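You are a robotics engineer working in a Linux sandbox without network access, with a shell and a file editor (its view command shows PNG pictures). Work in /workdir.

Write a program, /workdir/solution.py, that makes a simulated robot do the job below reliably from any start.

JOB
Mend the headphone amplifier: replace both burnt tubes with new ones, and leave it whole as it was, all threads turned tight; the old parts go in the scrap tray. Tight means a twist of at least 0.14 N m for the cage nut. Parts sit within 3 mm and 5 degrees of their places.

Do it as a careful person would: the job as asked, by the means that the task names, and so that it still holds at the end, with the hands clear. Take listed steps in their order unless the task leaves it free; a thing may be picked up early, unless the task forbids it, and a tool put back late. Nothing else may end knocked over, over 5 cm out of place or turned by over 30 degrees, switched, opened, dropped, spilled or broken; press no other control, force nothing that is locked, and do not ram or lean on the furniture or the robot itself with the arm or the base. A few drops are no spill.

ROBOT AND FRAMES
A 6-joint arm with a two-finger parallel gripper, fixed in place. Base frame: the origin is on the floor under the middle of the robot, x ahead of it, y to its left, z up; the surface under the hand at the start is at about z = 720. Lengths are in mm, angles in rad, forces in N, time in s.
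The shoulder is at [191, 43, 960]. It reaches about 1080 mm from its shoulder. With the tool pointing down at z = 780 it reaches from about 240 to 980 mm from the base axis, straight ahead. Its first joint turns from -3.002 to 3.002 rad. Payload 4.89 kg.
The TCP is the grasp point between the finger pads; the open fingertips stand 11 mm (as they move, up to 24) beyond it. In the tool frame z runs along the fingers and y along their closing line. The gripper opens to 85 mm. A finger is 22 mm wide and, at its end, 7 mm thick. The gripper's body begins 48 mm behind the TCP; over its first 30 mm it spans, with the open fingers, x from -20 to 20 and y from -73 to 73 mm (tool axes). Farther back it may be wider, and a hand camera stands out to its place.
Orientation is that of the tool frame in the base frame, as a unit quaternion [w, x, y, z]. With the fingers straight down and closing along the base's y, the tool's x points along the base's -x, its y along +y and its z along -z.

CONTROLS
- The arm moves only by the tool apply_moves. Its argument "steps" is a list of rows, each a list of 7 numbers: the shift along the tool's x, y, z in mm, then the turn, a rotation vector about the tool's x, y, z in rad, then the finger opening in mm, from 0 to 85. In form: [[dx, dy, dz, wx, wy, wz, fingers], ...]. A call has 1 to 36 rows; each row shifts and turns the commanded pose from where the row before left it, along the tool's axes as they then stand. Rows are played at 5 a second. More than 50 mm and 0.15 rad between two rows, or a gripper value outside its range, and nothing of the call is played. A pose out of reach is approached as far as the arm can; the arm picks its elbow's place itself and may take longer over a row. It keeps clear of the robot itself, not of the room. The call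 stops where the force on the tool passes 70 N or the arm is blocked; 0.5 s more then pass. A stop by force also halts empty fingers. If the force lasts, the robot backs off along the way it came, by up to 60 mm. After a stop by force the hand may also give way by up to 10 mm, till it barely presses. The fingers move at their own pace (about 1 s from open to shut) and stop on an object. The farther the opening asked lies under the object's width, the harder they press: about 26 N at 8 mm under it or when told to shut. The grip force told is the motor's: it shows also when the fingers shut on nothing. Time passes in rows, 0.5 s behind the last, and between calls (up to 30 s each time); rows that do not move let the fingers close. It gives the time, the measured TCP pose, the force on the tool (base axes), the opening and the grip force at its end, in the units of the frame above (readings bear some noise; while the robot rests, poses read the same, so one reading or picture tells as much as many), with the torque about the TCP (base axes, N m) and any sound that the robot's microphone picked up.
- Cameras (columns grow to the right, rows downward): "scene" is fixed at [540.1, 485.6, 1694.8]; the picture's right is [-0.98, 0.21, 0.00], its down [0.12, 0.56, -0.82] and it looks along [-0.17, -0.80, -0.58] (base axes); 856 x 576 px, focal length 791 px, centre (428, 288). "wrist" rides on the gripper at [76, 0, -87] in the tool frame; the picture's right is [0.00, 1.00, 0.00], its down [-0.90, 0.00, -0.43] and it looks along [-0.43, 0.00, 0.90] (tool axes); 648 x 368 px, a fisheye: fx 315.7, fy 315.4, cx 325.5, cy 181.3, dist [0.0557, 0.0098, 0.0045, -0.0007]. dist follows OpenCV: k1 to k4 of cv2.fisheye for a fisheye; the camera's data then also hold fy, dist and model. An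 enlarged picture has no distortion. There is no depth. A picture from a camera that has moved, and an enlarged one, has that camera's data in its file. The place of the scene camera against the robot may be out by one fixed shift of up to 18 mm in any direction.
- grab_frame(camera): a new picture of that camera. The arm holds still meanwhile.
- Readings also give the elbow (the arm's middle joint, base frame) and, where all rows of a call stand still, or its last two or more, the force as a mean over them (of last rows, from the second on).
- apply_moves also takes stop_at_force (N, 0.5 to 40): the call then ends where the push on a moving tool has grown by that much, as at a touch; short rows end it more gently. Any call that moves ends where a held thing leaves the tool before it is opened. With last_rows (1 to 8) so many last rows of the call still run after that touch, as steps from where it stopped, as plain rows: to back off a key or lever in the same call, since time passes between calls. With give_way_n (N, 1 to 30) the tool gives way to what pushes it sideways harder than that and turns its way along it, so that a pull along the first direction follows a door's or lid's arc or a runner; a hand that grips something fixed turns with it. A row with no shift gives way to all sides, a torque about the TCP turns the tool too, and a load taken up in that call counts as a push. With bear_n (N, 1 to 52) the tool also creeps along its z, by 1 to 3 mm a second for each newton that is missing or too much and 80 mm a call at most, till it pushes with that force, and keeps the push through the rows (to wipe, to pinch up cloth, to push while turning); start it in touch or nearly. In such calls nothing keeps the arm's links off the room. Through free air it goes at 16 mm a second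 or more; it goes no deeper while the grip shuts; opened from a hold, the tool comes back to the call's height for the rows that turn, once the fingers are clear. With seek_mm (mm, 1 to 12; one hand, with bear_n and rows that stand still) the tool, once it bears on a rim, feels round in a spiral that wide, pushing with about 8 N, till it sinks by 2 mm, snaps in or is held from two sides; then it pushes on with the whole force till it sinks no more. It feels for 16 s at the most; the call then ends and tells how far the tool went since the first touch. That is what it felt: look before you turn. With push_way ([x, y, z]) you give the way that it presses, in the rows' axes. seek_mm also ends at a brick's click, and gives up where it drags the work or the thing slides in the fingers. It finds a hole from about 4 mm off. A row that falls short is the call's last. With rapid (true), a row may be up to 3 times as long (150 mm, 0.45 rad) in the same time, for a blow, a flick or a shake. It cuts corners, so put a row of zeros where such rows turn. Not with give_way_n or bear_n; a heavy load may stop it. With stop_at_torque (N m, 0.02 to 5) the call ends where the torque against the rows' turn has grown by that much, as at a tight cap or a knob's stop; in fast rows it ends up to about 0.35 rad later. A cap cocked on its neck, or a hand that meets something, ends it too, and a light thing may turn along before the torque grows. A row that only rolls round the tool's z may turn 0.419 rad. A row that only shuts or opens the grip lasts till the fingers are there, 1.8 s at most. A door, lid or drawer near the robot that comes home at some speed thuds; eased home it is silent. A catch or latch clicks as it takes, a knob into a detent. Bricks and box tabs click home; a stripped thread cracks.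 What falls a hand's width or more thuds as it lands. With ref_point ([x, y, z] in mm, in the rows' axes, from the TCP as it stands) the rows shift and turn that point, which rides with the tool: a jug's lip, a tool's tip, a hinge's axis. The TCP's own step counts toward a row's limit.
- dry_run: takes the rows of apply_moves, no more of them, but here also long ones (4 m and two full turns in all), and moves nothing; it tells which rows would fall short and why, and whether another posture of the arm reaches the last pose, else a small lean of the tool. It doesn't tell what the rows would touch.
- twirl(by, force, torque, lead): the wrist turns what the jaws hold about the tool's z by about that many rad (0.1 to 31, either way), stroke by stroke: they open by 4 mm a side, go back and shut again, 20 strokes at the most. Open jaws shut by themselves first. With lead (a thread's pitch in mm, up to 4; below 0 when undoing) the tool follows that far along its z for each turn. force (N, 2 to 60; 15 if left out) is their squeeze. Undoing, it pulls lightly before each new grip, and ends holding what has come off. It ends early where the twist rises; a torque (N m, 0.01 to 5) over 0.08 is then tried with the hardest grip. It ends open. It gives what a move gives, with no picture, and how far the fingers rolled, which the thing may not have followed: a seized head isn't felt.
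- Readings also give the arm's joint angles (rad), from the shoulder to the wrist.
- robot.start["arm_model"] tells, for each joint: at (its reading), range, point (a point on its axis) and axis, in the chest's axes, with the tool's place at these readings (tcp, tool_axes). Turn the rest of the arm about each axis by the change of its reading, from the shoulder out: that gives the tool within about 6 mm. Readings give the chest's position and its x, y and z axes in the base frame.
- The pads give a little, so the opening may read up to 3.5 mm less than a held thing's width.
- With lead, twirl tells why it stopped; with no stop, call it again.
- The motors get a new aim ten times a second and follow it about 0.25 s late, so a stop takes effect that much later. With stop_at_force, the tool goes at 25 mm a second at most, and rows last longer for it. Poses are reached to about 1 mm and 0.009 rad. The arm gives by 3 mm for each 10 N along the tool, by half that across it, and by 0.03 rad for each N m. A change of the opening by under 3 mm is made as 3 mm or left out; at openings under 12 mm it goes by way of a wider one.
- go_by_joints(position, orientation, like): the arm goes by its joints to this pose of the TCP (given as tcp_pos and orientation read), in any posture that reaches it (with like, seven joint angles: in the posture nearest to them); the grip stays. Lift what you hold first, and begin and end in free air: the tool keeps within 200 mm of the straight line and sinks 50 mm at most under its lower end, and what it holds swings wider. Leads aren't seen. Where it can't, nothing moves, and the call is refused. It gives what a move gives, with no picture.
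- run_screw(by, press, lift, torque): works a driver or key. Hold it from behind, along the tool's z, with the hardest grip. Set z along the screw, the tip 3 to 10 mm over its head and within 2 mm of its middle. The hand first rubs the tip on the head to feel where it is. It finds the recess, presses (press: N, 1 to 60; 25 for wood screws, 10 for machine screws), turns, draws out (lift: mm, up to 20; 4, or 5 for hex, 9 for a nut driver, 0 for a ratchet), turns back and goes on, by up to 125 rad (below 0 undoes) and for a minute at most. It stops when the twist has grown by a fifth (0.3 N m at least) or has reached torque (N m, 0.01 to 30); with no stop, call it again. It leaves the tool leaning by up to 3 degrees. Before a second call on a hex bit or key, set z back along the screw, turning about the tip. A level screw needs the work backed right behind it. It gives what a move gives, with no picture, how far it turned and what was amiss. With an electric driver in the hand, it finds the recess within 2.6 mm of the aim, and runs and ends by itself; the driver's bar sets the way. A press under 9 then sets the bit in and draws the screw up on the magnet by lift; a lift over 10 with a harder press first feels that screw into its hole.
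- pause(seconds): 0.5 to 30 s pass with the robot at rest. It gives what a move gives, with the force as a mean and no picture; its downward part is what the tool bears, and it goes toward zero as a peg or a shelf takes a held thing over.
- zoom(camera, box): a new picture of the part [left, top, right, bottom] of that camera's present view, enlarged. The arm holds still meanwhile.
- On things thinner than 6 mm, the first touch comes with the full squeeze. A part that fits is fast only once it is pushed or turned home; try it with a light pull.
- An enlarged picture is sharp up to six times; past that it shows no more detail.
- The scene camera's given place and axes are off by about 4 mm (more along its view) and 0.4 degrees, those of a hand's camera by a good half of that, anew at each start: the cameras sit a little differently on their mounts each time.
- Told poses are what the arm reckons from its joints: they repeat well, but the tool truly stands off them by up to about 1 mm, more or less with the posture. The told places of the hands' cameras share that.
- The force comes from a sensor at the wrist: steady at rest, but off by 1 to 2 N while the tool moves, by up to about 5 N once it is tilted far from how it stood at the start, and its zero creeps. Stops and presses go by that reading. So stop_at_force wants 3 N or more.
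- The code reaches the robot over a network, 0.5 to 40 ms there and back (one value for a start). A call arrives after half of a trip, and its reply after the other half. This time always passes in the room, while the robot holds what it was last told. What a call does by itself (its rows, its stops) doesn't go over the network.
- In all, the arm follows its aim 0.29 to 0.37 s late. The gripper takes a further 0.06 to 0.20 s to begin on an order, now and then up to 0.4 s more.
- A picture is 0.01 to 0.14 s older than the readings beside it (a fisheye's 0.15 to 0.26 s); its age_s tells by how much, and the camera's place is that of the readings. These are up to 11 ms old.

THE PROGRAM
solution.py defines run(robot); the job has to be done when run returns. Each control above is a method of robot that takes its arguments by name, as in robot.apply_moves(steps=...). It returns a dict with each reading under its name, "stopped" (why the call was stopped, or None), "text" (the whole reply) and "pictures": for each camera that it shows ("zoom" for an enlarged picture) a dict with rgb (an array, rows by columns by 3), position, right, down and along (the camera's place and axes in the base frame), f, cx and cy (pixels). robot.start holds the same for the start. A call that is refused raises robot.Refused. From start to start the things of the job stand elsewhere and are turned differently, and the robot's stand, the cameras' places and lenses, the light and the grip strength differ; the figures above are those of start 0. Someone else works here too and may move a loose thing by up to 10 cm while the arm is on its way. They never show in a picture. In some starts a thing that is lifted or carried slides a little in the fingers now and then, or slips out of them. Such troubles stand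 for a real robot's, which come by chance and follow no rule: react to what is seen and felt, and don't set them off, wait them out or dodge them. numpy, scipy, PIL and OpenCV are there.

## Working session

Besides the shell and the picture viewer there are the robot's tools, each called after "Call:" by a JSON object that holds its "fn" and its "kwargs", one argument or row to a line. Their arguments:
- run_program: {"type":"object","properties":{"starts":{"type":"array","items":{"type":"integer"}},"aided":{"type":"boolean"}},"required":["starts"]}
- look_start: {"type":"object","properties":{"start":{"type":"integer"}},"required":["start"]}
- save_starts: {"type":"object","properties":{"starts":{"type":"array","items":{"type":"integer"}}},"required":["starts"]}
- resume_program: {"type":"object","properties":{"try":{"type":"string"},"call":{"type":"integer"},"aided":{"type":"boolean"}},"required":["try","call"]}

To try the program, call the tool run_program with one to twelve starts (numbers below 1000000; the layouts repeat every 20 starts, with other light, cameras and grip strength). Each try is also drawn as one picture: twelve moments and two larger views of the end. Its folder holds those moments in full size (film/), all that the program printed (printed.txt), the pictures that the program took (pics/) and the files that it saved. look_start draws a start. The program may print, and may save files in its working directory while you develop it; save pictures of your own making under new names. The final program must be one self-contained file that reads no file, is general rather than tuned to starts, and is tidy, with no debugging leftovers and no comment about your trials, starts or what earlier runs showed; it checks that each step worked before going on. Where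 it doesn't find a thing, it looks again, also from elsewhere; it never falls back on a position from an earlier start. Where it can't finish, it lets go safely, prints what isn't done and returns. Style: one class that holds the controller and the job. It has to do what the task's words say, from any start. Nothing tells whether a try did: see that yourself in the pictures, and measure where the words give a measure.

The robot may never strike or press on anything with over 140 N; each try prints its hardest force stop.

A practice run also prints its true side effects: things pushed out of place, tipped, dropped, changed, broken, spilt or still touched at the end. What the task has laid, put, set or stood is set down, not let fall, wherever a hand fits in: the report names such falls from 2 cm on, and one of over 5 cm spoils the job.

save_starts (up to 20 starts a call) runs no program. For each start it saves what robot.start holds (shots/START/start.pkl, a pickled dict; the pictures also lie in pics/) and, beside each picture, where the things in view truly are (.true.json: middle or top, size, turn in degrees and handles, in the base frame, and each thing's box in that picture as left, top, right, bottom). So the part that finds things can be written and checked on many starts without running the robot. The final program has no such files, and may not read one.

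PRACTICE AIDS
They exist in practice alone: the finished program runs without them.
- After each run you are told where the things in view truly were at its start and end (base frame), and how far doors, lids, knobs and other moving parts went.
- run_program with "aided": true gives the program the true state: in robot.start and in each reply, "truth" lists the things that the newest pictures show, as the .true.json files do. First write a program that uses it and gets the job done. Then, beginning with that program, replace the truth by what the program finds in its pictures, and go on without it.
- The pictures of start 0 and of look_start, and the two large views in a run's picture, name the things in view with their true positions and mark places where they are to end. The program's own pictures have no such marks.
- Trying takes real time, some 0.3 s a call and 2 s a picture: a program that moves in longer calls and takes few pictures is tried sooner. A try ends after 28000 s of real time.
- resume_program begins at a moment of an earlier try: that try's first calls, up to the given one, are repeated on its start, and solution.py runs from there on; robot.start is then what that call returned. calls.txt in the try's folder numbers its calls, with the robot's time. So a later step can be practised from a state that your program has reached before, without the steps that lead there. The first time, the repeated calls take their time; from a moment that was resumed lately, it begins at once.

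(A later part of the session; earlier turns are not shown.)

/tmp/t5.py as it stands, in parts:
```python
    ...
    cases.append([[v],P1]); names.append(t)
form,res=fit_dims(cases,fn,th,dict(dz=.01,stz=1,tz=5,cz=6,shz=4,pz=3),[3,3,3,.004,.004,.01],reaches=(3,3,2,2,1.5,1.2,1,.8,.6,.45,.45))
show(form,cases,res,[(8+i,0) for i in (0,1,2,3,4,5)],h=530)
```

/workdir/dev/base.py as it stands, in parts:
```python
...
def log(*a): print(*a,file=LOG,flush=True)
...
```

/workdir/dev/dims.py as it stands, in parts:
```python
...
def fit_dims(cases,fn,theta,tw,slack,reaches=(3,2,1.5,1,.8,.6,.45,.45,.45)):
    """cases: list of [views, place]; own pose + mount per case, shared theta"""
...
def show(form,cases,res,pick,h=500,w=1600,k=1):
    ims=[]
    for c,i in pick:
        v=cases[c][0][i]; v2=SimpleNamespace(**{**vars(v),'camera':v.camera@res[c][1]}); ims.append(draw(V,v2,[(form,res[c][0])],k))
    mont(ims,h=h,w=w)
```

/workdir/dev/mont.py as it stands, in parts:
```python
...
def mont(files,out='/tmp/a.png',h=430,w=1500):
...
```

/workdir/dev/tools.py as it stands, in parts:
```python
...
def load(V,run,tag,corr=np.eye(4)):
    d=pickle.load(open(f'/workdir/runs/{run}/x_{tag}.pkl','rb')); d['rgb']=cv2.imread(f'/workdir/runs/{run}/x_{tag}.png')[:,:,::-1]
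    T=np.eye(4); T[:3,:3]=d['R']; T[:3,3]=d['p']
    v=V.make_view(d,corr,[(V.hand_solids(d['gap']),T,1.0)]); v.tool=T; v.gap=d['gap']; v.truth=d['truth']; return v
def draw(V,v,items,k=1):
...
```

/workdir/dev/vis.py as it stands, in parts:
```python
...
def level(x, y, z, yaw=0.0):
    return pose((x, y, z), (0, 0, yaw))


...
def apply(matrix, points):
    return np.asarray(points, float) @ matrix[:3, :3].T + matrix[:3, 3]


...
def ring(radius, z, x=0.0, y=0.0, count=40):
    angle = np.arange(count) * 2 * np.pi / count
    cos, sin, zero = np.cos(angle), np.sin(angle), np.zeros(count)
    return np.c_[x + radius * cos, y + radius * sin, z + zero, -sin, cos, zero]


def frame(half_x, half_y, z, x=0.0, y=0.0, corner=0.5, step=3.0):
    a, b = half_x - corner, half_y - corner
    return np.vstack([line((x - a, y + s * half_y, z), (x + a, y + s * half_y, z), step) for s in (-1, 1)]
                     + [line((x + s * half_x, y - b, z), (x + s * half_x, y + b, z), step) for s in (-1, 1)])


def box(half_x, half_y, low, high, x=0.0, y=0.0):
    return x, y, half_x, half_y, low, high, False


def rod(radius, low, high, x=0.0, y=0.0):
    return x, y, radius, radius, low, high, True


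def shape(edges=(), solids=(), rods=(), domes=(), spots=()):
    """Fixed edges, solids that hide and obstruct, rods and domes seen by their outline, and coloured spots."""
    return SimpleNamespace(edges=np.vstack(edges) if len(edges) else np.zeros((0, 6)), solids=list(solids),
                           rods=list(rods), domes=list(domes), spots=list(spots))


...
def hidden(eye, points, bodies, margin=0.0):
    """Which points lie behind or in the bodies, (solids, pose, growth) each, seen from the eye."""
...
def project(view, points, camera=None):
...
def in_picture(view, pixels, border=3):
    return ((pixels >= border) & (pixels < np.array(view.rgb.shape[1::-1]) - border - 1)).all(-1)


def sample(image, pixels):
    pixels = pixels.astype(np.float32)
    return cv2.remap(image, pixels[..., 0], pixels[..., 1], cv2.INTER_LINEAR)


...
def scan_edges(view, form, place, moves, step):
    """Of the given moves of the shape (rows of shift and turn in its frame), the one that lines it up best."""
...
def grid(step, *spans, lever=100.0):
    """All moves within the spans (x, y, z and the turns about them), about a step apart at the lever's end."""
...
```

View /tmp/a.png

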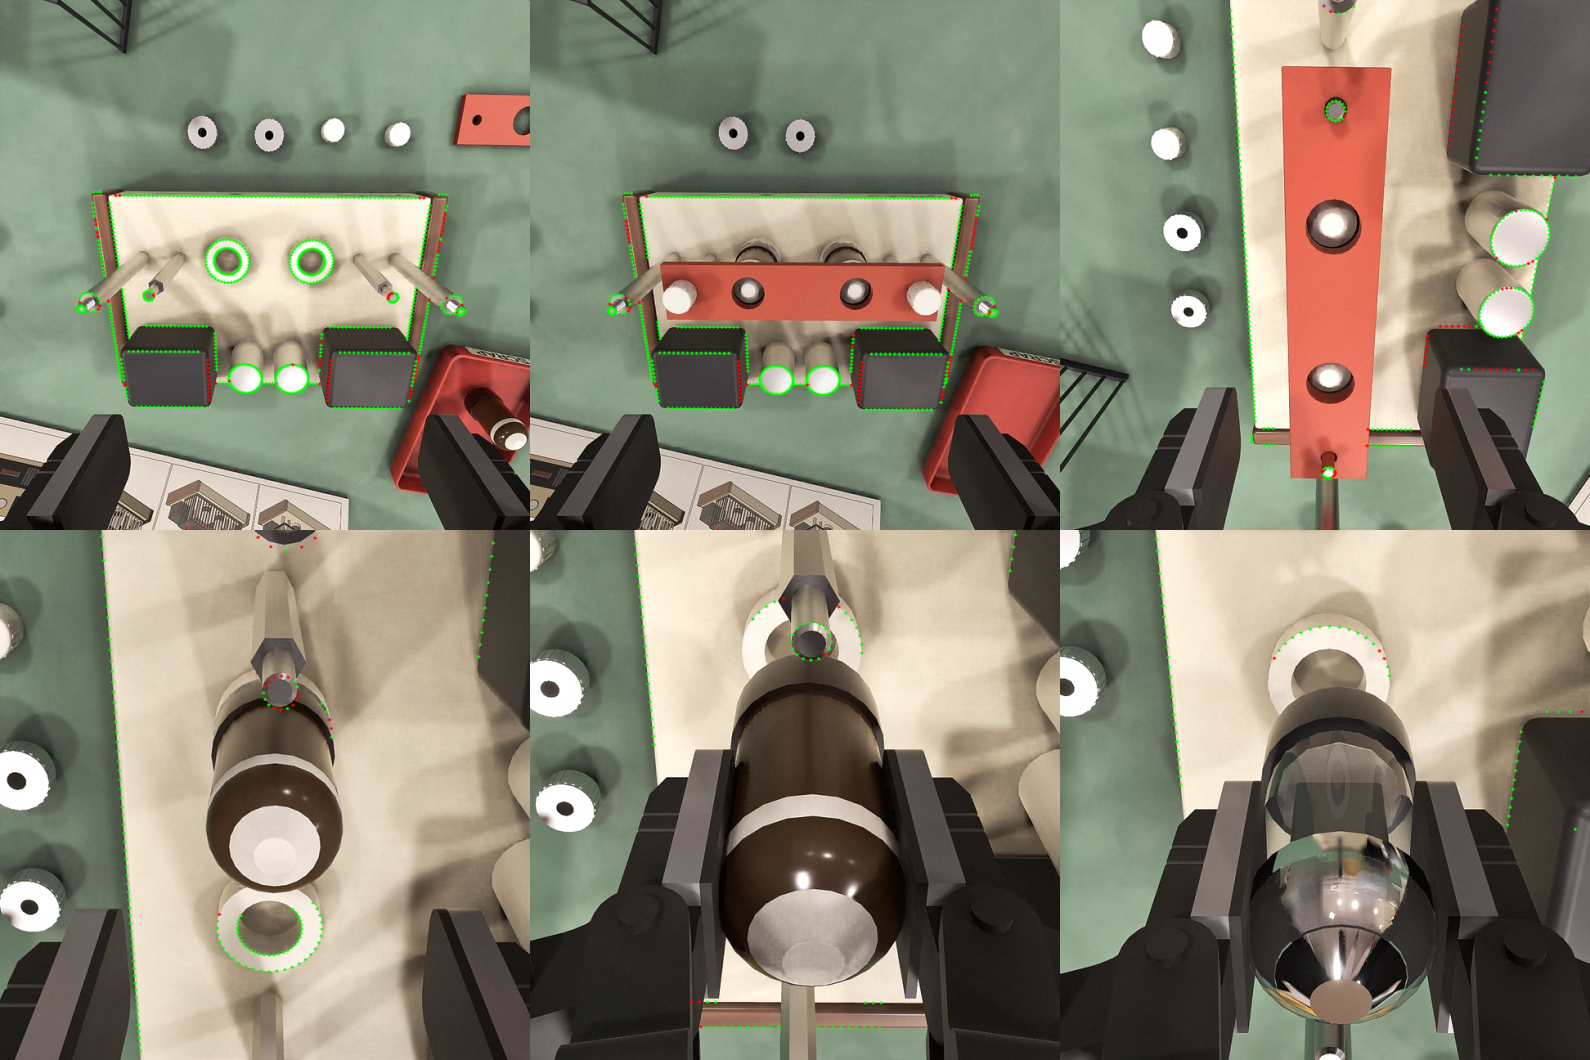

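```bash
cd /workdir; sed -i 's/dict(dz=.01,stz=1,tz=5,cz=6,shz=4,pz=3)/dict(sz=.01,stz=.01,tz=5,cz=6,shz=4,pz=3)/; s/sz=56/sz=57/; s/pr=2.5/pr=2.0/' /tmp/t5.py; python3 /tmp/t5.py
cat > /tmp/t6.py <<'E'
import sys; sys.path.insert(0,'/workdir/dev')
from dims import *
def near(v,name,P):
    t=min([t for t in v.truth if t['name']==name],key=lambda t:np.linalg.norm(np.array(t['centre'])-P)); return level(*t['centre'][:2],t['foot_top_z'][0],np.radians(t['yaw']))
def fn(r0,r1,z1,R,zc,rb,zb0,zb1,rg):
    return shape([ring(r0,80,count=20),ring(r1,z1),ring(rb,zb0),ring(rb,zb1)],[rod(rb,zb0,zb1),rod(rg,zb1,zc),rod(9,zc,74),rod(9.5,0,10)],[rod(rb,zb0,zb1),rod(rg,zb1+4,60)],[(R,zc,zc-3,74)])
th=dict(r0=3.7,r1=9,z1=75,R=14.4,zc=64,rb=16,zb0=10,zb1=22,rg=14.4); f=fn(**th)
cases=[]
for s in (19,39,59,79):
  for t,n in (('burnton0','burnt tube'),('burntin0','burnt tube'),('tray0','burnt tube'),('newon0','new tube'),('newin0','new tube'),('newin20','new tube'),('newseat0','new tube'),('newon1','new tube')):
    v=load(V,f'007_start{s}',t); P=near(v,n,v.tool[:3,3]-[0,0,30])
    P1=scan_edges(v,f,P,grid(.7,5,5),.7); cases.append([[v],P1])
form,res=fit_dims(cases,fn,th,dict(rg=.01,rb=.01,zb0=3,zb1=3),[3,3,2,.01,.01,0],reaches=(2,2,1.5,1.2,1,.8,.6,.45,.45))
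show(form,cases,res,[(16+i,0) for i in (0,1,2,3,4,5)],h=530)
E
python3 /tmp/t6.py
```

```text
share 0.90 dx=119.73(0.10) dy0=-45.81(0.04) dy1=113.99(0.12) dz=44.56(0.20) chx=131.71(0.13) chy0=-48.21(0.11) chy1=116.00(2.00) chz=46.06(0.25) tx0=46.29(0.05) tx1=109.15(0.09) ty0=57.05(0.05) ty1=105.26(0.11) tz=96.46(0.12) cx=18.03(0.03) cy=83.90(0.09) cz=89.18(0.16) cr=12.74(0.02) so=16.46(0.03) si=10.07(0.03) sz=57.00(0.01) pr=2.80(0.02) pz=141.25(0.12) str_=1.91(0.04) stz=164.00(0.01) post=5.44(0.04) shz=153.17(0.16)
share 0.72 r0=4.19(0.02) r1=9.27(0.02) z1=75.84(0.04) R=14.76(0.03) zc=65.29(0.08) rb=15.99(0.01) zb0=11.09(0.18) zb1=24.04(0.26) rg=14.41(0.01)
```

View /tmp/a.png

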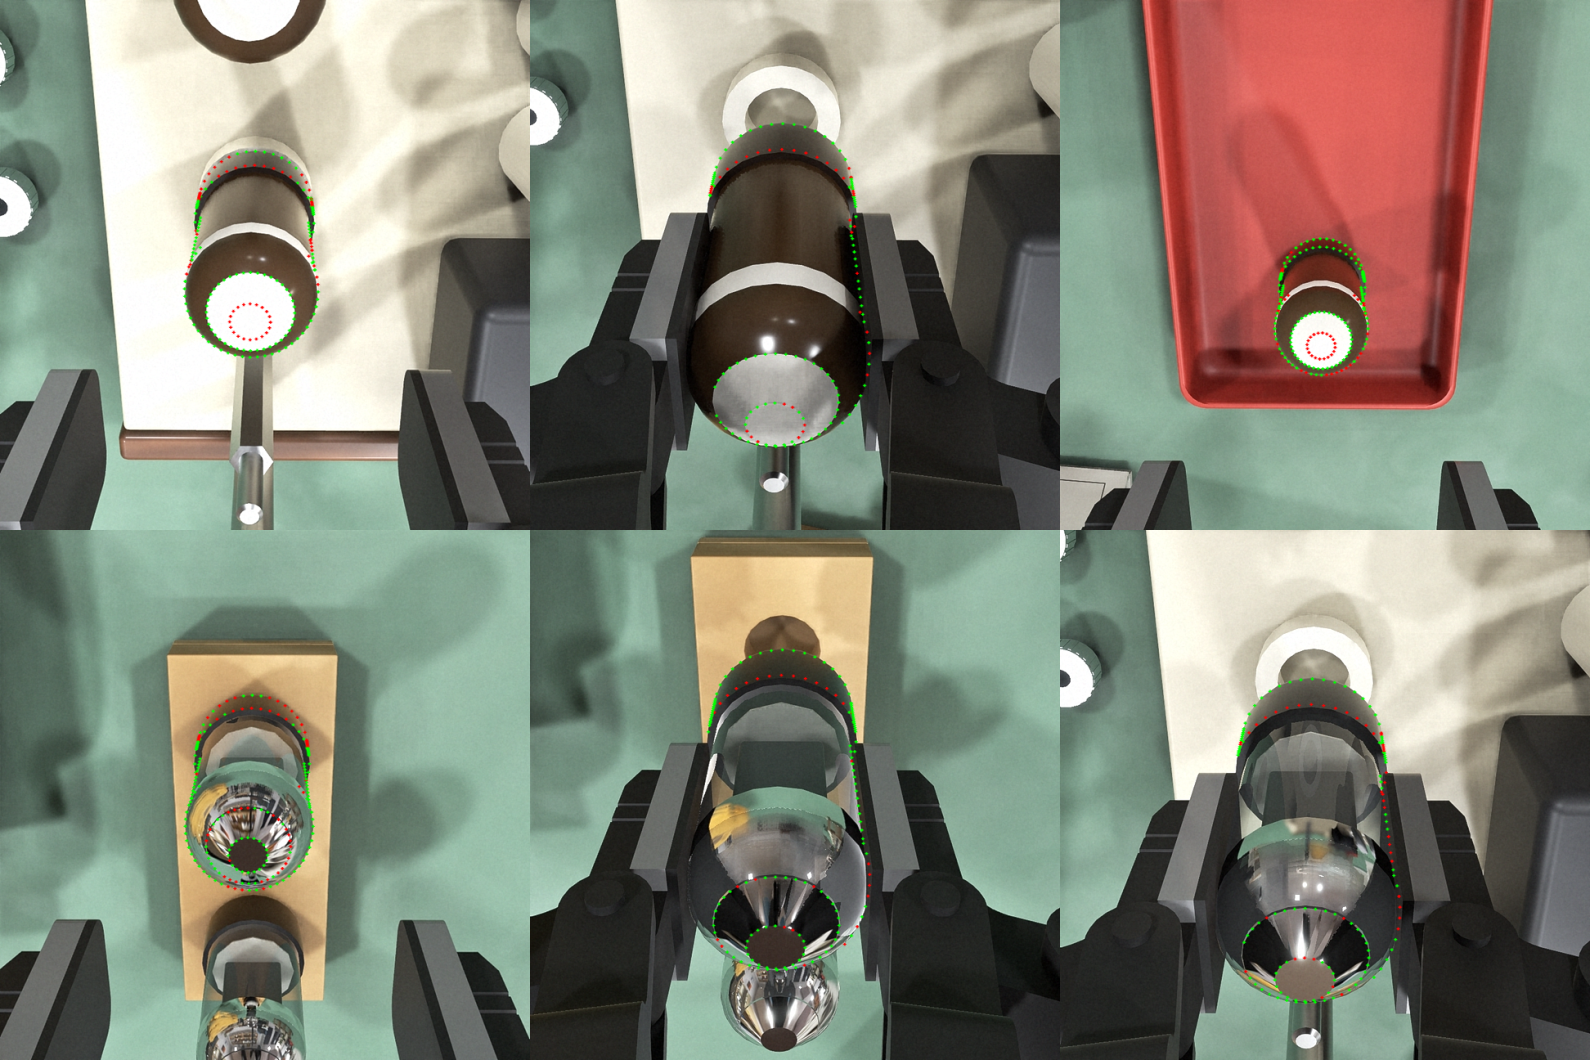

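```bash
cd /workdir; sed -i 's/zb1=22/zb1=26/; s/zb0=3,/zb0=.01,/;s/r0=3.7,r1=9,z1=75,R=14.4,zc=64/r0=4.2,r1=9.3,z1=75.8,R=14.7,zc=65/' /tmp/t6.py; python3 /tmp/t6.py
cat > /tmp/t7.py <<'E'
import sys; sys.path.insert(0,'/workdir/dev')
from dims import *
def near(v,name,P):
    t=min([t for t in v.truth if t['name']==name and 'centre' in t],key=lambda t:np.linalg.norm(np.array(t['centre'])-P)); return level(*t['centre'][:2],t['foot_top_z'][0],np.radians(t['yaw']))
ims=[]
def go(fn,th,tw,name,tags,sl=[3,3,1.5,.01,.01,.01],pick=(0,1),runs=[f'007_start{s}' for s in(19,39,59,79)],yaw=0):
    f=fn(**th); cases=[]
    for s in runs:
      for t in tags:
        v=load(V,s,t); P=near(v,name,v.tool[:3,3]-[0,0,30]); P1=scan_edges(v,f,P,grid(.7,5,5,0,0,0,yaw),.7); cases.append([[v],P1])
    form,res=fit_dims(cases,fn,th,tw,sl,reaches=(2,1.5,1.2,1,.8,.6,.45,.45))
    for c in pick:
        v=cases[c][0][0]; ims.append(draw(V,v,[(form,res[c][0])]))
go(lambda r,rs,z0,zt:shape([ring(r,15),ring(rs,z0)],[rod(rs,0,zt)],[rod(rs,1,13)]),dict(r=7,rs=8,z0=0,zt=14),dict(rs=.01),'retainer cap',('capon0','capin0','cappark0','capon1','capin1','cappark1'),pick=(6,7,8))
go(lambda r,rs,z0,h:shape([ring(r,15),ring(h,15,count=20),ring(rs,z0)],[rod(rs,0,15)],[rod(rs,1,13)]),dict(r=11.1,rs=11.1,z0=0,h=3.2),dict(r=.01),'cage nut',('nutin0','nutpark0','nutdone0','nutin1','nutpark1','nutdone1'),pick=(6,7,8))
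go(lambda hx,hy,a,b:shape([frame(hx,hy,8,step=3.3)]+[ring(r,8,s*x) for s in(-1,1) for r,x in((a,70),(b,32))],[box(hx,hy,0,8)]),dict(hx=82,hy=17,a=3.7,b=10),{},'tube retainer',('reton','retin','retinz','retpark'),pick=(4,6),yaw=.02)
go(lambda hx,hy,z,a:shape([frame(hx,hy,z,step=3.3),ring(a,z,0,-33),ring(a,z,0,33)],[box(hx,hy,0,z)]),dict(hx=24,hy=60,z=20,a=10),dict(z=.01),'tube stand',('newin0','newin1','newon1'),pick=(5,),yaw=.02)
go(lambda hx,hy,ix,iy:shape([frame(hx,hy,27,corner=12,step=3.3),frame(ix,iy,27.5,corner=12,step=3.3)],[]),dict(hx=55,hy=85,ix=51,iy=81),{},'scrap tray',('tray0','tray1'),pick=(2,3),yaw=.02)
mont(ims,h=400,w=1600)
E
python3 /tmp/t7.py
```

```text
share 0.79 r0=4.18(0.02) r1=9.25(0.02) z1=75.78(0.04) R=14.72(0.03) zc=65.20(0.08) rb=16.00(0.01) zb0=10.00(0.01) zb1=24.84(0.08) rg=14.41(0.01)
share 0.86 r=7.95(0.02) rs=7.99(0.01) z0=0.71(0.10) zt=14.00(2.00)
share 0.88 r=11.09(0.01) rs=11.03(0.02) z0=4.77(0.09) h=3.32(0.02)
share 0.94 hx=82.01(0.04) hy=16.94(0.01) a=3.52(0.01) b=9.79(0.01)
share 0.58 hx=23.97(0.04) hy=60.03(0.08) z=20.00(0.01) a=10.60(0.03)
share 0.88 hx=54.74(0.12) hy=84.35(0.85) ix=52.18(0.11) iy=81.68(0.85)
```

View /tmp/a.png

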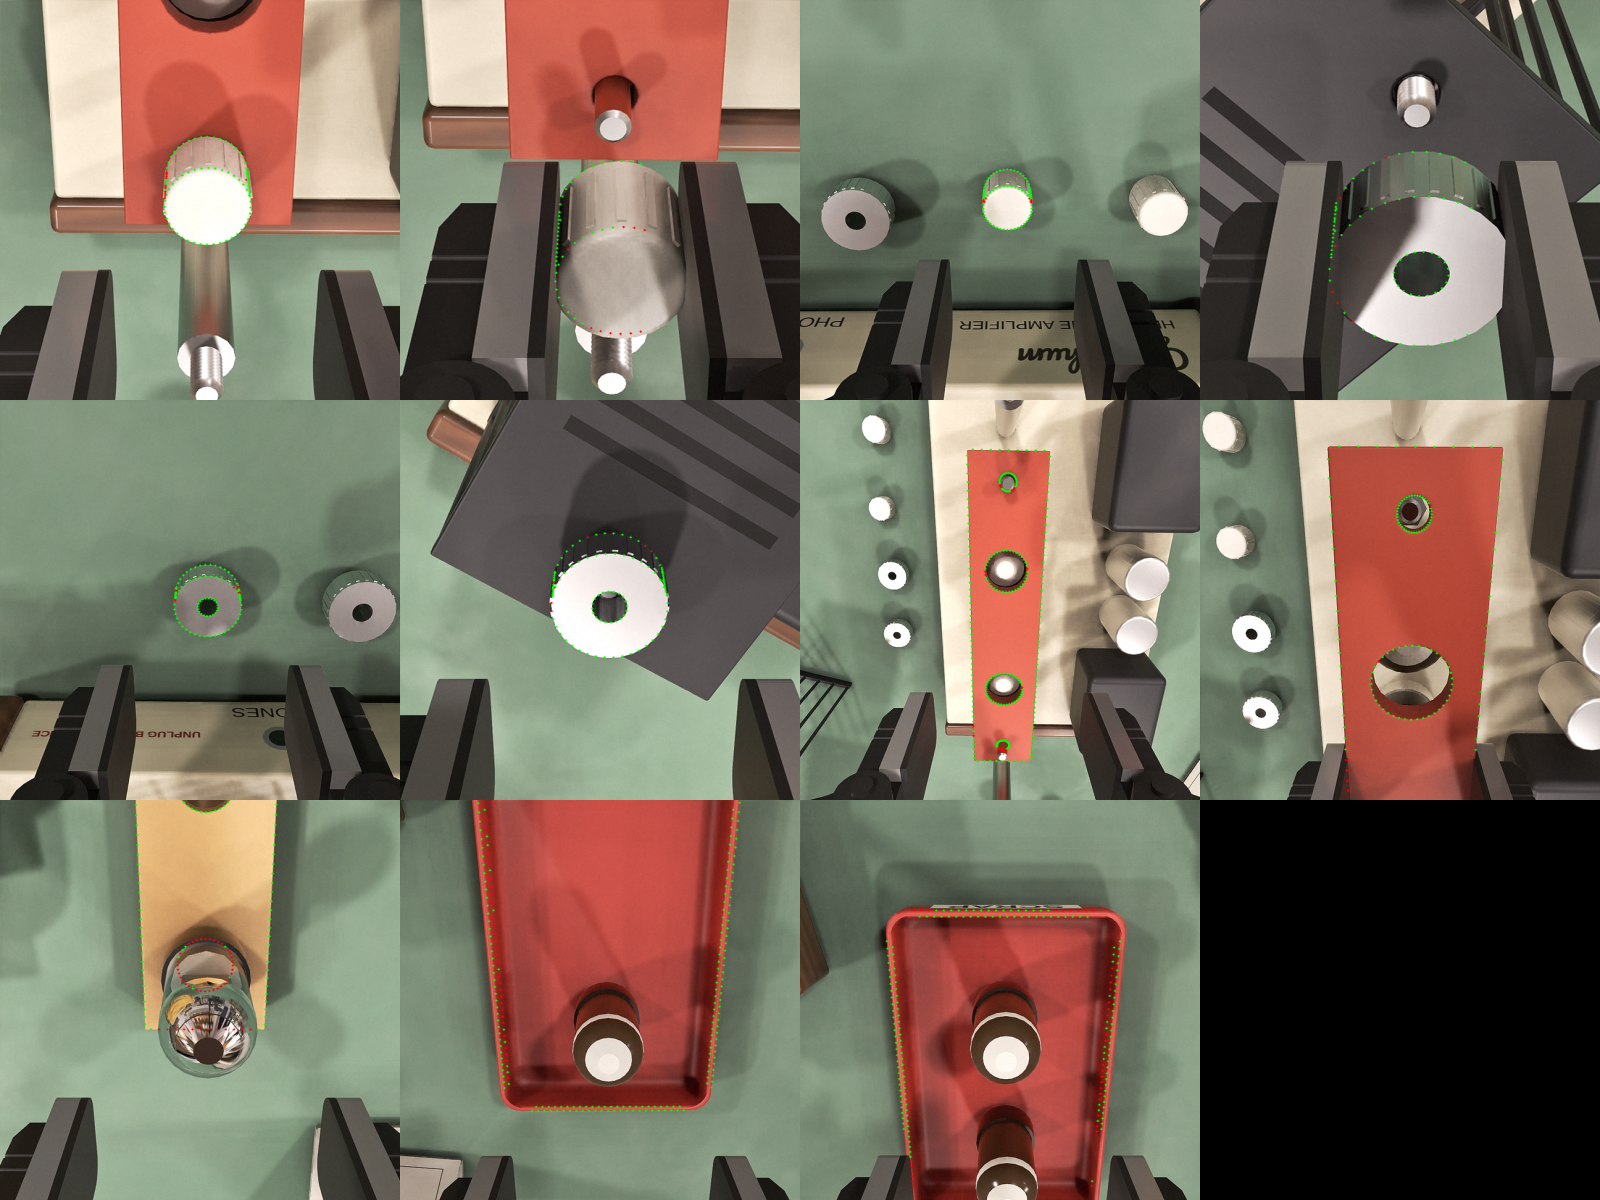

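```bash
cd /workdir
cat > /tmp/t8.py <<'E'
import sys,glob; sys.path.insert(0,'/workdir/dev')
from dims import *
def green(rgb):
    r,g,b=rgb[::3,::3].reshape(-1,3).T; m=(g>1.1*r)&(g>1.02*b)&(g>50)
    return np.median(rgb[::3,::3].reshape(-1,3)[m],0),m.mean()
S={'tube cage':{'plate':[(35,25,110),(-35,-25,110),(85,20,110),(-85,-20,110)],'handle':[(0,0,132),(12,0,132),(-12,0,132)],'nut':[(99,7,125),(-99,7,125),(99,-7,125),(-99,-7,125)],'trafo':[(80,85,49),(-80,85,49)],'capac':[(18,84,42),(-18,84,42)]},
'scrap tray':{'tray':[(0,0,4),(30,50,4),(-30,-50,4),(30,-50,4)]},'tube stand':{'wood':[(18,0,20),(-18,0,20),(19,-54,20),(-19,54,20)]},'new tube':{'tip':[(0,0,80)]},
'tube retainer':{'ret':[(0,0,8),(50,8,8),(-50,-8,8)]},'retainer cap':{'cap':[(0,0,15)]},'cage nut':{'nut':[(7,0,15),(-7,0,15)],'hole':[(0,0,15)]},'headphone amplifier':{}}
D={}
files=glob.glob('/workdir/runs/00[68]*/x_over.pkl')+[f for t in('open','empty') for f in glob.glob(f'/workdir/runs/007*/x_{t}.pkl')]+glob.glob('/workdir/runs/006*/x_st.pkl')
for f in files:
    run,tag=f.split('/')[-2],f.split('/')[-1][2:-4]; v=load(V,run,tag); g,fr=green(v.rgb)
    if tag=='over': print(run,g,'%.2f'%fr,end='; ')
    S['headphone amplifier']={'deck':[(0,-70,47),(-90,-65,47),(90,-65,47)],'cheek':[(126,-50,46),(-126,-50,46)]} if tag in('open','empty') else {}
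    for t in v.truth:
        if t['name'] in S and 'centre' in t:
            P=level(*t['centre'][:2],t['foot_top_z'][0],np.radians(t['yaw']))
            for k,pts in S[t['name']].items():
                W=apply(P,pts); px=project(v,W); ok=in_picture(v,px)&~hidden(v.camera[:3,3],W,v.bodies)
                if ok.any(): D.setdefault(k,[]).extend(np.log((sample(v.rgb,px[ok][None])[0]+8)/(g+8)))
    l=np.log((v.rgb+8)/(g+8)).reshape(-1,3)[::97]; r,gg,b=v.rgb.reshape(-1,3)[::97].T
    D.setdefault('green',[]).extend(l[(gg>1.05*r)&(gg>b)&(gg>40)]); D.setdefault('yellow',[]).extend(l[(gg>1.6*b)&(r>gg)&(gg>.68*r)&(gg>80)])
print()
for k,a in D.items():
    a=np.array(a); u=np.c_[a[:,0]-a[:,1],a[:,2]-a[:,1],a[:,1]]
    print('%-7s'%k,len(a),*[n+str(np.percentile(u[:,i],[3,15,50,85,97])) for i,n in enumerate('RBL')])
E
python3 /tmp/t8.py
```

```text
008_start8 [109. 122.  97.] 0.20; 008_start10 [ 96. 109.  90.] 0.29; 006_start11 [108. 134. 124.] 0.30; 006_start2 [108. 130. 118.] 0.30; 008_start6 [129. 146. 116.] 0.31; 008_start13 [128. 151. 128.] 0.36; 008_start5 [136. 158. 135.] 0.33; 006_start7 [130. 150. 126.] 0.31; 006_start0 [123. 143. 120.] 0.30; 008_start1 [132. 153. 127.] 0.32; 006_start3 [119. 137. 119.] 0.30; 008_start12 [137. 157. 131.] 0.29; 006_start4 [105. 128. 109.] 0.35; 008_start15 [131. 150. 128.] 0.34; 008_start14 [109. 132. 110.] 0.35; 008_start9 [136. 152. 128.] 0.26; 
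plate   70 R[0.17 0.18 0.2  0.21 0.23] B[0.14 0.15 0.17 0.18 0.2 ] L[-1.02 -0.93 -0.83 -0.75 -0.54]
handle  48 R[0.46 0.49 0.53 0.54 0.55] B[-0.11 -0.1  -0.08 -0.06 -0.02] L[-0.56 -0.49 -0.42 -0.34 -0.29]
nut     164 R[0.14 0.17 0.19 0.2  0.22] B[0.11 0.13 0.14 0.16 0.17] L[-0.42  0.05  0.22  0.37  0.44]
trafo   46 R[0.   0.03 0.2  0.21 0.22] B[0.01 0.02 0.16 0.17 0.19] L[-0.91 -0.82 -0.75  0.07  0.17]
capac   41 R[0.17 0.18 0.19 0.21 0.23] B[0.12 0.13 0.15 0.16 0.16] L[-0.87  0.15  0.28  0.34  0.41]
tip     38 R[0.02 0.14 0.25 0.4  0.46] B[-0.04 -0.01  0.03  0.08  0.15] L[-2.59 -1.43 -0.71 -0.06  0.34]
hole    49 R[0.12 0.17 0.2  0.22 0.27] B[0.05 0.11 0.14 0.15 0.16] L[-2.8  -1.26 -0.06  0.24  0.43]
green   38790 R[-0.02 -0.01  0.01  0.03  0.05] B[-0.02 -0.01  0.    0.02  0.03] L[-0.58 -0.23  0.    0.09  0.18]
yellow  3150 R[0.3  0.32 0.36 0.43 0.47] B[-0.52 -0.49 -0.44 -0.37 -0.31] L[-0.31 -0.01  0.18  0.28  0.33]
ret     50 R[0.19 0.2  0.23 0.91 0.97] B[-0.09 -0.07  0.14  0.16  0.18] L[-1.45 -1.11 -0.91 -0.38 -0.3 ]
cap     17 R[0.13 0.15 0.19 0.21 0.21] B[0.09 0.09 0.11 0.14 0.16] L[-0.35  0.3   0.5   0.57  0.61]
deck    24 R[0.19 0.2  0.22 0.24 0.24] B[0.01 0.02 0.05 0.07 0.09] L[0.25 0.3  0.37 0.44 0.51]
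cheek   16 R[0.14 0.43 0.45 0.48 0.49] B[-0.06 -0.04 -0.02  0.    0.  ] L[-0.67 -0.64 -0.43 -0.32 -0.3 ]
tray    20 R[0.84 0.91 1.   1.12 1.16] B[0.02 0.03 0.06 0.07 0.08] L[-1.02 -0.9  -0.69 -0.47 -0.42]
wood    24 R[0.27 0.34 0.38 0.4  0.45] B[-0.26 -0.23 -0.2  -0.16 -0.12] L[-0.12 -0.04  0.03  0.06  0.07]
```

```bash
cd /workdir
python3 - <<'E'
import pickle,numpy as np
np.set_printoptions(precision=3,suppress=True,linewidth=200)
for s in range(20):
    st=pickle.load(open(f'/workdir/shots/{s}/start.pkl','rb'))
    p=np.array(st['tcp_pos']); q=st['joint angles']; f=p[:2]-[60,0]; r=np.hypot(*f)
    print(s,st['chest position'],q[0],q[6],'off %.1f'%(r*np.sin(np.arctan2(f[1],f[0])-q[0])),st['orientation'],list(st['pictures']),end=' | ' if s%2==0 else '\n')
print(st['arm_model']); print(st.keys()); print(st["joints allow a turn about the tool's z of"] if "joints allow a turn about the tool's z of" in st else '')
E
```

```text
0 [0.2, -0.1, 959.9] -1.257 -1.257 off 134.2 [0.0, 0.0, 1.0, 0.0] ['scene', 'wrist'] | 1 [0.4, 0.2, 960.1] 0.794 0.794 off 133.5 [0.0, 0.0, 1.0, 0.0] ['scene', 'wrist']
2 [0.0, -0.0, 960.0] 0.445 0.445 off 133.9 [0.0, 0.0, 1.0, 0.0] ['scene', 'wrist'] | 3 [0.1, -0.1, 959.9] -1.267 -1.267 off 134.1 [0.0, 0.0, 1.0, 0.0] ['scene', 'wrist']
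4 [0.1, -0.2, 960.2] 1.522 1.522 off 133.6 [0.0, 0.0, 1.0, 0.0] ['scene', 'wrist'] | 5 [-0.1, 0.1, 960.1] -1.529 -1.529 off 133.8 [0.0, 0.0, 1.0, 0.0] ['scene', 'wrist']
6 [0.0, -0.0, 960.0] -0.513 -0.513 off 133.7 [0.0, 0.0, 1.0, 0.0] ['scene', 'wrist'] | 7 [0.1, 0.0, 959.9] 0.677 0.675 off 133.7 [0.0, 0.0, 1.0, 0.0] ['scene', 'wrist']
8 [-0.0, -0.2, 959.9] -0.916 -0.916 off 133.5 [-0.001, 0.001, 1.0, 0.001] ['scene', 'wrist'] | 9 [0.1, 0.0, 960.0] 0.77 0.77 off 134.2 [0.0, 0.0, 1.0, 0.0] ['scene', 'wrist']
10 [-0.0, -0.0, 960.0] 1.454 1.454 off 133.2 [0.001, 0.0, 1.0, 0.0] ['scene', 'wrist'] | 11 [-0.2, -0.2, 959.9] -0.234 -0.232 off 134.4 [-0.001, 0.001, 1.0, 0.0] ['scene', 'wrist']
12 [0.0, 0.1, 959.9] 0.92 0.92 off 133.6 [-0.001, 0.0, 1.0, -0.001] ['scene', 'wrist'] | 13 [0.0, 0.0, 959.9] -1.766 -1.768 off 132.9 [-0.001, -0.001, 1.0, -0.001] ['scene', 'wrist']
14 [-0.0, 0.1, 960.0] 0.494 0.496 off 133.7 [0.001, 0.001, 1.0, 0.0] ['scene', 'wrist'] | 15 [0.0, 0.1, 960.0] 0.223 0.225 off 134.4 [0.0, 0.0, 1.0, 0.0] ['scene', 'wrist']
16 [-0.1, -0.0, 960.0] 0.377 0.377 off 133.6 [0.0, 0.0, 1.0, 0.0] ['scene', 'wrist'] | 17 [0.0, 0.1, 959.9] 0.307 0.305 off 133.6 [0.002, -0.001, 1.0, 0.0] ['scene', 'wrist']
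18 [-0.1, 0.2, 960.0] -1.342 -1.342 off 133.8 [0.0, 0.0, 1.0, 0.0] ['scene', 'wrist'] | 19 [-0.1, 0.2, 960.0] 0.042 0.04 off 133.5 [0.001, -0.001, 1.0, 0.0] ['scene', 'wrist']
{'at': [0.04136, -0.24155, 0.0, 1.80991, 1.56923, 1.57132, 0.04049], 'range': [[-2.96706, 2.96706], [-1.65806, 1.95477], [0.0, 0.0], [0.03491, 2.86234], [-1.15192, 4.76475], [-2.96706, 2.96706], [-3.05433, 3.05433]], 'point': [[60.0, 0.0, 0.0], [54.3, 137.9, 0.0], [54.3, 137.9, 0.0], [-41.9, 2.8, 412.7], [349.8, 19.0, 413.6], [344.5, 145.9, 413.6], [444.5, 150.0, 313.7]], 'axis': [[0.0, 0.0, 1.0], [-0.0414, 0.9991, 0.0], [0.0, 0.0, 0.0], [-0.0414, 0.9991, 0.0], [0.0414, -0.9991, 0.0], [-0.9991, -0.0414, -0.0009], [0.0009, -0.0005, -1.0]], 'slides': [False, False, False, False, False, False, False], 'tcp': [444.7, 149.9, 171.6], 'tool_axes': [[-1.0, -0.0009, -0.0009], [-0.0009, 1.0, -0.0005], [0.0009, -0.0005, -1.0]]}
dict_keys(['stopped', 'text', 'time_s', 'tcp_pos', 'orientation', 'force', 'torque', 'finger_gap', 'gripper_force', 'joint angles', 'elbow', 'chest position', 'chest axes', 'pictures', 'arm_model'])
```

```bash
cd /workdir; grep -h "TOL" runs/007_start{19,39}/log.txt | cut -c1-150; n=$(grep -n "T new tube" runs/007_start39/log.txt | head -1 | cut -d: -f1); sed -n "$((n-2)),$((n+14))p" runs/007_start39/log.txt | cut -c1-230; cat runs/00[78]*/log.txt | grep -o "| .*" | sed 's/[0-9.]\+/N/g; s/{.*//' | sort | uniq -c | sort -rn | head
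```

```text
TOL nut off [-3.1  0.6] |3.2| end [-3.2  0.6  0. ] F [0.6, -0.2, 0.7] T [0.01, 0.06, 0.0] True None
TOL nut off [ 1.8 -0.8] |2.0| end [ 1.6 -0.4  0.9] F [0.2, -0.4, 0.6] T [0.02, 0.08, 0.02] True None
TOL nut off [-0.5  2.2] |2.3| end [ 0.1  2.1 -0.1] F [0.6, -0.1, 0.8] T [-0.01, 0.06, 0.02] True None
TOL nut off [ 0.2 -0.6] |0.6| end [0.7 0.2 0.9] F [0.3, -0.6, 0.6] T [-0.04, 0.01, 0.04] True None
TOL cage off [ 2.5 -0. ] |2.5| end [  3.1  -0.7 -11.3] F [0.2, -0.6, -1.4] T [0.0, -0.03, 0.03] True None
TOL cage off [ 0.3 -1.8] |1.7| end [-0.  -1.  -0.7] F [2.0, -0.3, -1.6] T [-0.07, 0.04, 0.12] True None
TOL cage off [-0.3 -0.8] |0.8| end [-0.3 -0.5  0. ] F [-0.1, -0.4, 3.3] T [0.11, 0.08, 0.05] False None
TOL cage off [-0.8  0.9] |1.2| end [ -1.    1.1 -10.5] F [0.5, -0.3, -2.4] T [0.05, 0.04, 0.0] True None
TOL cap off [-3.   2.2] |3.7| end [-2.8  2.  -9.5] F [0.8, -0.1, 1.8] T [0.0, 0.06, 0.03] True None
TOL cap off [1.5 1.2] |1.9| end [ 1.1  1.7 -9.5] F [0.5, 0.0, 1.9] T [-0.04, 0.05, 0.01] True None
TOL cap off [-1.2 -0.4] |1.3| end [-1.6  0.1 -9.5] F [0.7, -0.2, 1.1] T [0.0, 0.07, 0.02] True None
TOL cap off [0.7 1. ] |1.3| end [ 0.4  0.4 -8.3] F [-0.4, -1.2, -0.2] T [-0.01, 0.18, 0.01] True None
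TOL ret off [ 1.5 -1.9] |2.4| end [  1.6  -2.2 -18. ] F [0.7, -0.4, 0.6] T [0.1, 0.1, 0.0] True None
TOL ret off [ 1.9 -1.3] |2.3| end [  1.7  -1.  -17.8] F [0.7, -0.2, 0.7] T [0.13, 0.1, 0.0] True None
TOL ret off [-0.8 -1. ] |1.3| end [-0.4 -0.8 -0.1] F [0.6, 0.4, 2.9] T [-0.11, 0.1, 0.04] False None
TOL ret off [ 0.8 -0.5] |0.9| end [ 0.2 -0.2  0.2] F [0.0, -0.8, 4.9] T [0.18, 0.1, 0.02] False None
TOL tube off [0.8 3.8] |3.8| end [ 0.9  3.6 -9.8] F [0.9, -0.5, 0.9] T [0.01, 0.09, 0.02] True None
TOL tube off [-2.3 -1.6] |2.8| end [-2.3 -1.6 -9.7] F [0.5, -0.2, 0.3] T [0.0, 0.06, 0.02] True None
TOL tube off [ 1.2 -1.7] |2.1| end [ 1.2 -1.4 -9.6] F [0.8, -0.2, 0.9] T [0.0, 0.12, 0.02] True None
TOL tube off [-1.7 -0.5] |1.8| end [-0.7 -0.2 -2.9] F [0.8, 1.0, 0.2] T [0.07, 0.1, 0.02] False None
TOL tube off [-0.1 -0.1] |0.1| end [-0.2 -0.1 -2.6] F [0.5, -0.4, 0.0] T [0.05, 0.07, 0.02] False None
TOL nut off [0.5 3.3] |3.3| end [ 0.4  3.3 -0.2] F [-0.1, -0.1, 0.6] T [0.0, 0.0, 0.02] True None
TOL nut off [2.2 0.4] |2.3| end [ 2.5  0.6 -0.1] F [-0.4, -0.4, 0.7] T [0.04, -0.07, 0.0] True None
TOL nut off [-0.9  0.1] |0.9| end [-0.5  0.3  0.8] F [0.1, -0.2, 1.0] T [-0.03, -0.01, -0.01] True None
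TOL nut off [-0.7  0.4] |0.8| end [-0.3  0.7  0.6] F [-0.4, -0.2, 0.6] T [-0.01, -0.05, 0.0] True None
TOL cage off [0.9 3.3] |3.4| end [  0.7   3.9 -10.9] F [0.0, -0.6, -2.2] T [0.08, -0.02, 0.01] True None
TOL cage off [ 1.7 -0.9] |1.9| end [  1.1  -0.7 -10.4] F [-0.1, -0.7, -2.0] T [0.05, -0.03, 0.01] True None
TOL cage off [ 1.1 -0.8] |1.4| end [ 0.7 -0.6 -0.2] F [-0.5, -0.2, -1.0] T [-0.1, -0.12, 0.01] True None
TOL cage off [ 0.9 -0.6] |1.1| end [ 0.9  0.1 -0.1] F [-0.5, -0.1, -2.0] T [0.01, -0.09, 0.01] True None
TOL cap off [-2.8  0.9] |3.0| end [-2.8  0.9 -9.3] F [-0.2, -0.1, 1.1] T [0.0, -0.03, 0.01] True None
TOL cap off [-2.1  1.5] |2.6| end [-1.9  1.5 -9.3] F [0.4, -0.4, 1.6] T [0.03, 0.02, 0.01] True None
TOL cap off [-0.6  1.4] |1.5| end [-0.6  1.3 -9.5] F [0.3, -0.5, 1.5] T [0.06, 0.03, 0.02] True None
TOL cap off [-0.  -1.1] |1.0| end [ 0.1 -0.8 -3. ] F [0.4, -0.3, 0.9] T [0.06, 0.01, 0.0] False None
TOL ret off [-1.4 -3.4] |3.7| end [ -1.2  -3.6 -18.1] F [-0.5, -0.1, 0.9] T [0.08, -0.04, 0.0] True None
TOL ret off [ 0.7 -2.4] |2.5| end [  0.7  -2.4 -17.8] F [0.1, -0.7, 0.7] T [0.12, 0.01, -0.01] True None
TOL ret off [-0.5  0.3] |0.6| end [ -0.6  -0.1 -17. ] F [-1.2, 0.0, 0.1] T [-0.04, 0.0, -0.07] True None
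TOL ret off [-1.3 -0.3] |1.4| end [-0.8 -0.3  0.2] F [-0.5, 0.1, 4.5] T [0.18, 0.09, 0.09] False None
TOL tube off [-1.1 -3.5] |3.8| end [-1.4 -3.1 -9.9] F [-0.3, 0.0, 0.8] T [0.01, -0.03, 0.0] True None
TOL tube off [2.4 0.9] |2.5| end [ 2.8  0.7 -9.7] F [0.1, -0.2, 0.1] T [0.02, 0.02, 0.02] True None
TOL tube off [-0.9  2.1] |2.2| end [-0.8  2.2 -9.5] F [0.5, -0.3, 0.2] T [0.02, 0.07, 0.01] True None
TOL tube off [0.9 1.5] |1.8| end [ 1.   1.6 -9.6] F [-0.2, -0.7, 0.5] T [0.08, -0.02, 0.01] True None
TOL tube off [ 0.6 -0.5] |0.9| end [ 0.5 -0.5 -2.9] F [0.5, -1.4, 0.1] T [0.03, -0.06, 0.01] False None
237 apply_moves t 405.9 p [654.8, 8.3, 844.6] yaw -74.4 F [-0.2, -0.8, 0.0] T [0.1, -0.01, 0.02] gap 28.8 31.9 j7 1.084 |  
238 apply_moves t 408.2 p [654.0, 9.0, 831.9] yaw -74.4 F [-0.5, -0.1, 0.9] T [0.07, 0.03, 0.01] gap 28.8 32.3 j7 1.084 | stopped in row 9: the force on the tool changed by as much as was asked; the commanded pose now lies on the 
   T new tube [654.0, 8.0, 809.0] -164.0 1 [768.0, 849.0]
   T new tube [806.0, -258.0, 770.0] -92.0 0 [730.0, 810.0]
239 apply_moves t 409.0 p [654.3, 8.9, 831.8] yaw -74.4 F [-1.8, 0.4, 3.3] T [0.05, 0.05, 0.01] gap 28.8 32.1 j7 1.084 |  
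240 apply_moves t 409.8 p [654.1, 9.0, 831.8] yaw -74.4 F [-1.3, 0.1, 5.0] T [0.06, 0.08, 0.01] gap 28.8 31.8 j7 1.084 |  
241 apply_moves t 410.7 p [654.2, 9.1, 831.7] yaw -74.4 F [-1.8, 0.0, 7.9] T [0.08, 0.11, 0.01] gap 28.8 32.4 j7 1.084 |  
242 apply_moves t 411.5 p [654.2, 9.1, 831.7] yaw -74.4 F [-2.4, -0.1, 10.0] T [0.11, 0.12, 0.0] gap 28.8 32.0 j7 1.084 |  
243 apply_moves t 412.3 p [654.3, 9.1, 831.6] yaw -74.4 F [-3.0, 0.3, 12.2] T [0.09, 0.12, 0.01] gap 28.8 31.5 j7 1.084 |  
244 apply_moves t 413.2 p [654.3, 9.1, 831.6] yaw -74.4 F [-3.7, 0.4, 14.7] T [0.07, 0.15, 0.0] gap 28.8 31.5 j7 1.084 |  
245 apply_moves t 414.0 p [654.3, 9.1, 831.5] yaw -74.4 F [-4.0, 0.5, 16.9] T [0.1, 0.21, 0.0] gap 28.8 31.9 j7 1.084 |  
246 apply_moves t 414.8 p [654.1, 9.6, 830.5] yaw -74.5 F [-6.4, 3.3, 18.4] T [-0.07, 0.14, -0.01] gap 28.8 31.6 j7 1.086 |  {'heard': 'snap'}
247 apply_moves t 415.7 p [654.1, 9.6, 830.5] yaw -74.3 F [-5.4, 2.0, 18.0] T [0.03, 0.23, 0.02] gap 28.8 31.7 j7 1.086 |  
248 apply_moves t 416.5 p [654.1, 9.5, 830.5] yaw -74.3 F [-7.1, 4.9, 22.0] T [0.03, 0.23, 0.04] gap 28.8 31.9 j7 1.084 |  
249 apply_moves t 417.3 p [654.1, 9.5, 830.5] yaw -74.3 F [-4.6, 3.7, 12.9] T [0.11, 0.18, 0.03] gap 28.8 32.2 j7 1.084 |  
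   T new tube [654.0, 9.0, 807.0] -164.0 0 [767.0, 847.0]
   T new tube [806.0, -258.0, 770.0] -92.0 0 [730.0, 810.0]
   1883 |  
     77 | stopped in row N: the force on the tool changed by as much as was asked; the commanded pose now lies on the ro 
     15 | stopped in row N: the force on the tool changed by as much as was asked; the commanded pose now lies on the r 
      6 | stopped in row N: the force on the tool passed its limit at N N (the readings are from after the stop); the c 
      4 | the twist at the wrist rose to the torque asked for 
      4 | stopped in row N: the torque grew by the amount asked; the commanded pose is now the measured one 
      4 | end [-N  N -N] F [N, -N, N] T [N, N, N] True None
      2 | end [-N -N -N] F [-N, N, N] T [N, -N, N] True None
      2 | end [-N  N -N] F [N, N, -N] T [-N, N, N] True None
      2 | end [ N -N  N] F [N, -N, N] T [N, N, N] False None
```

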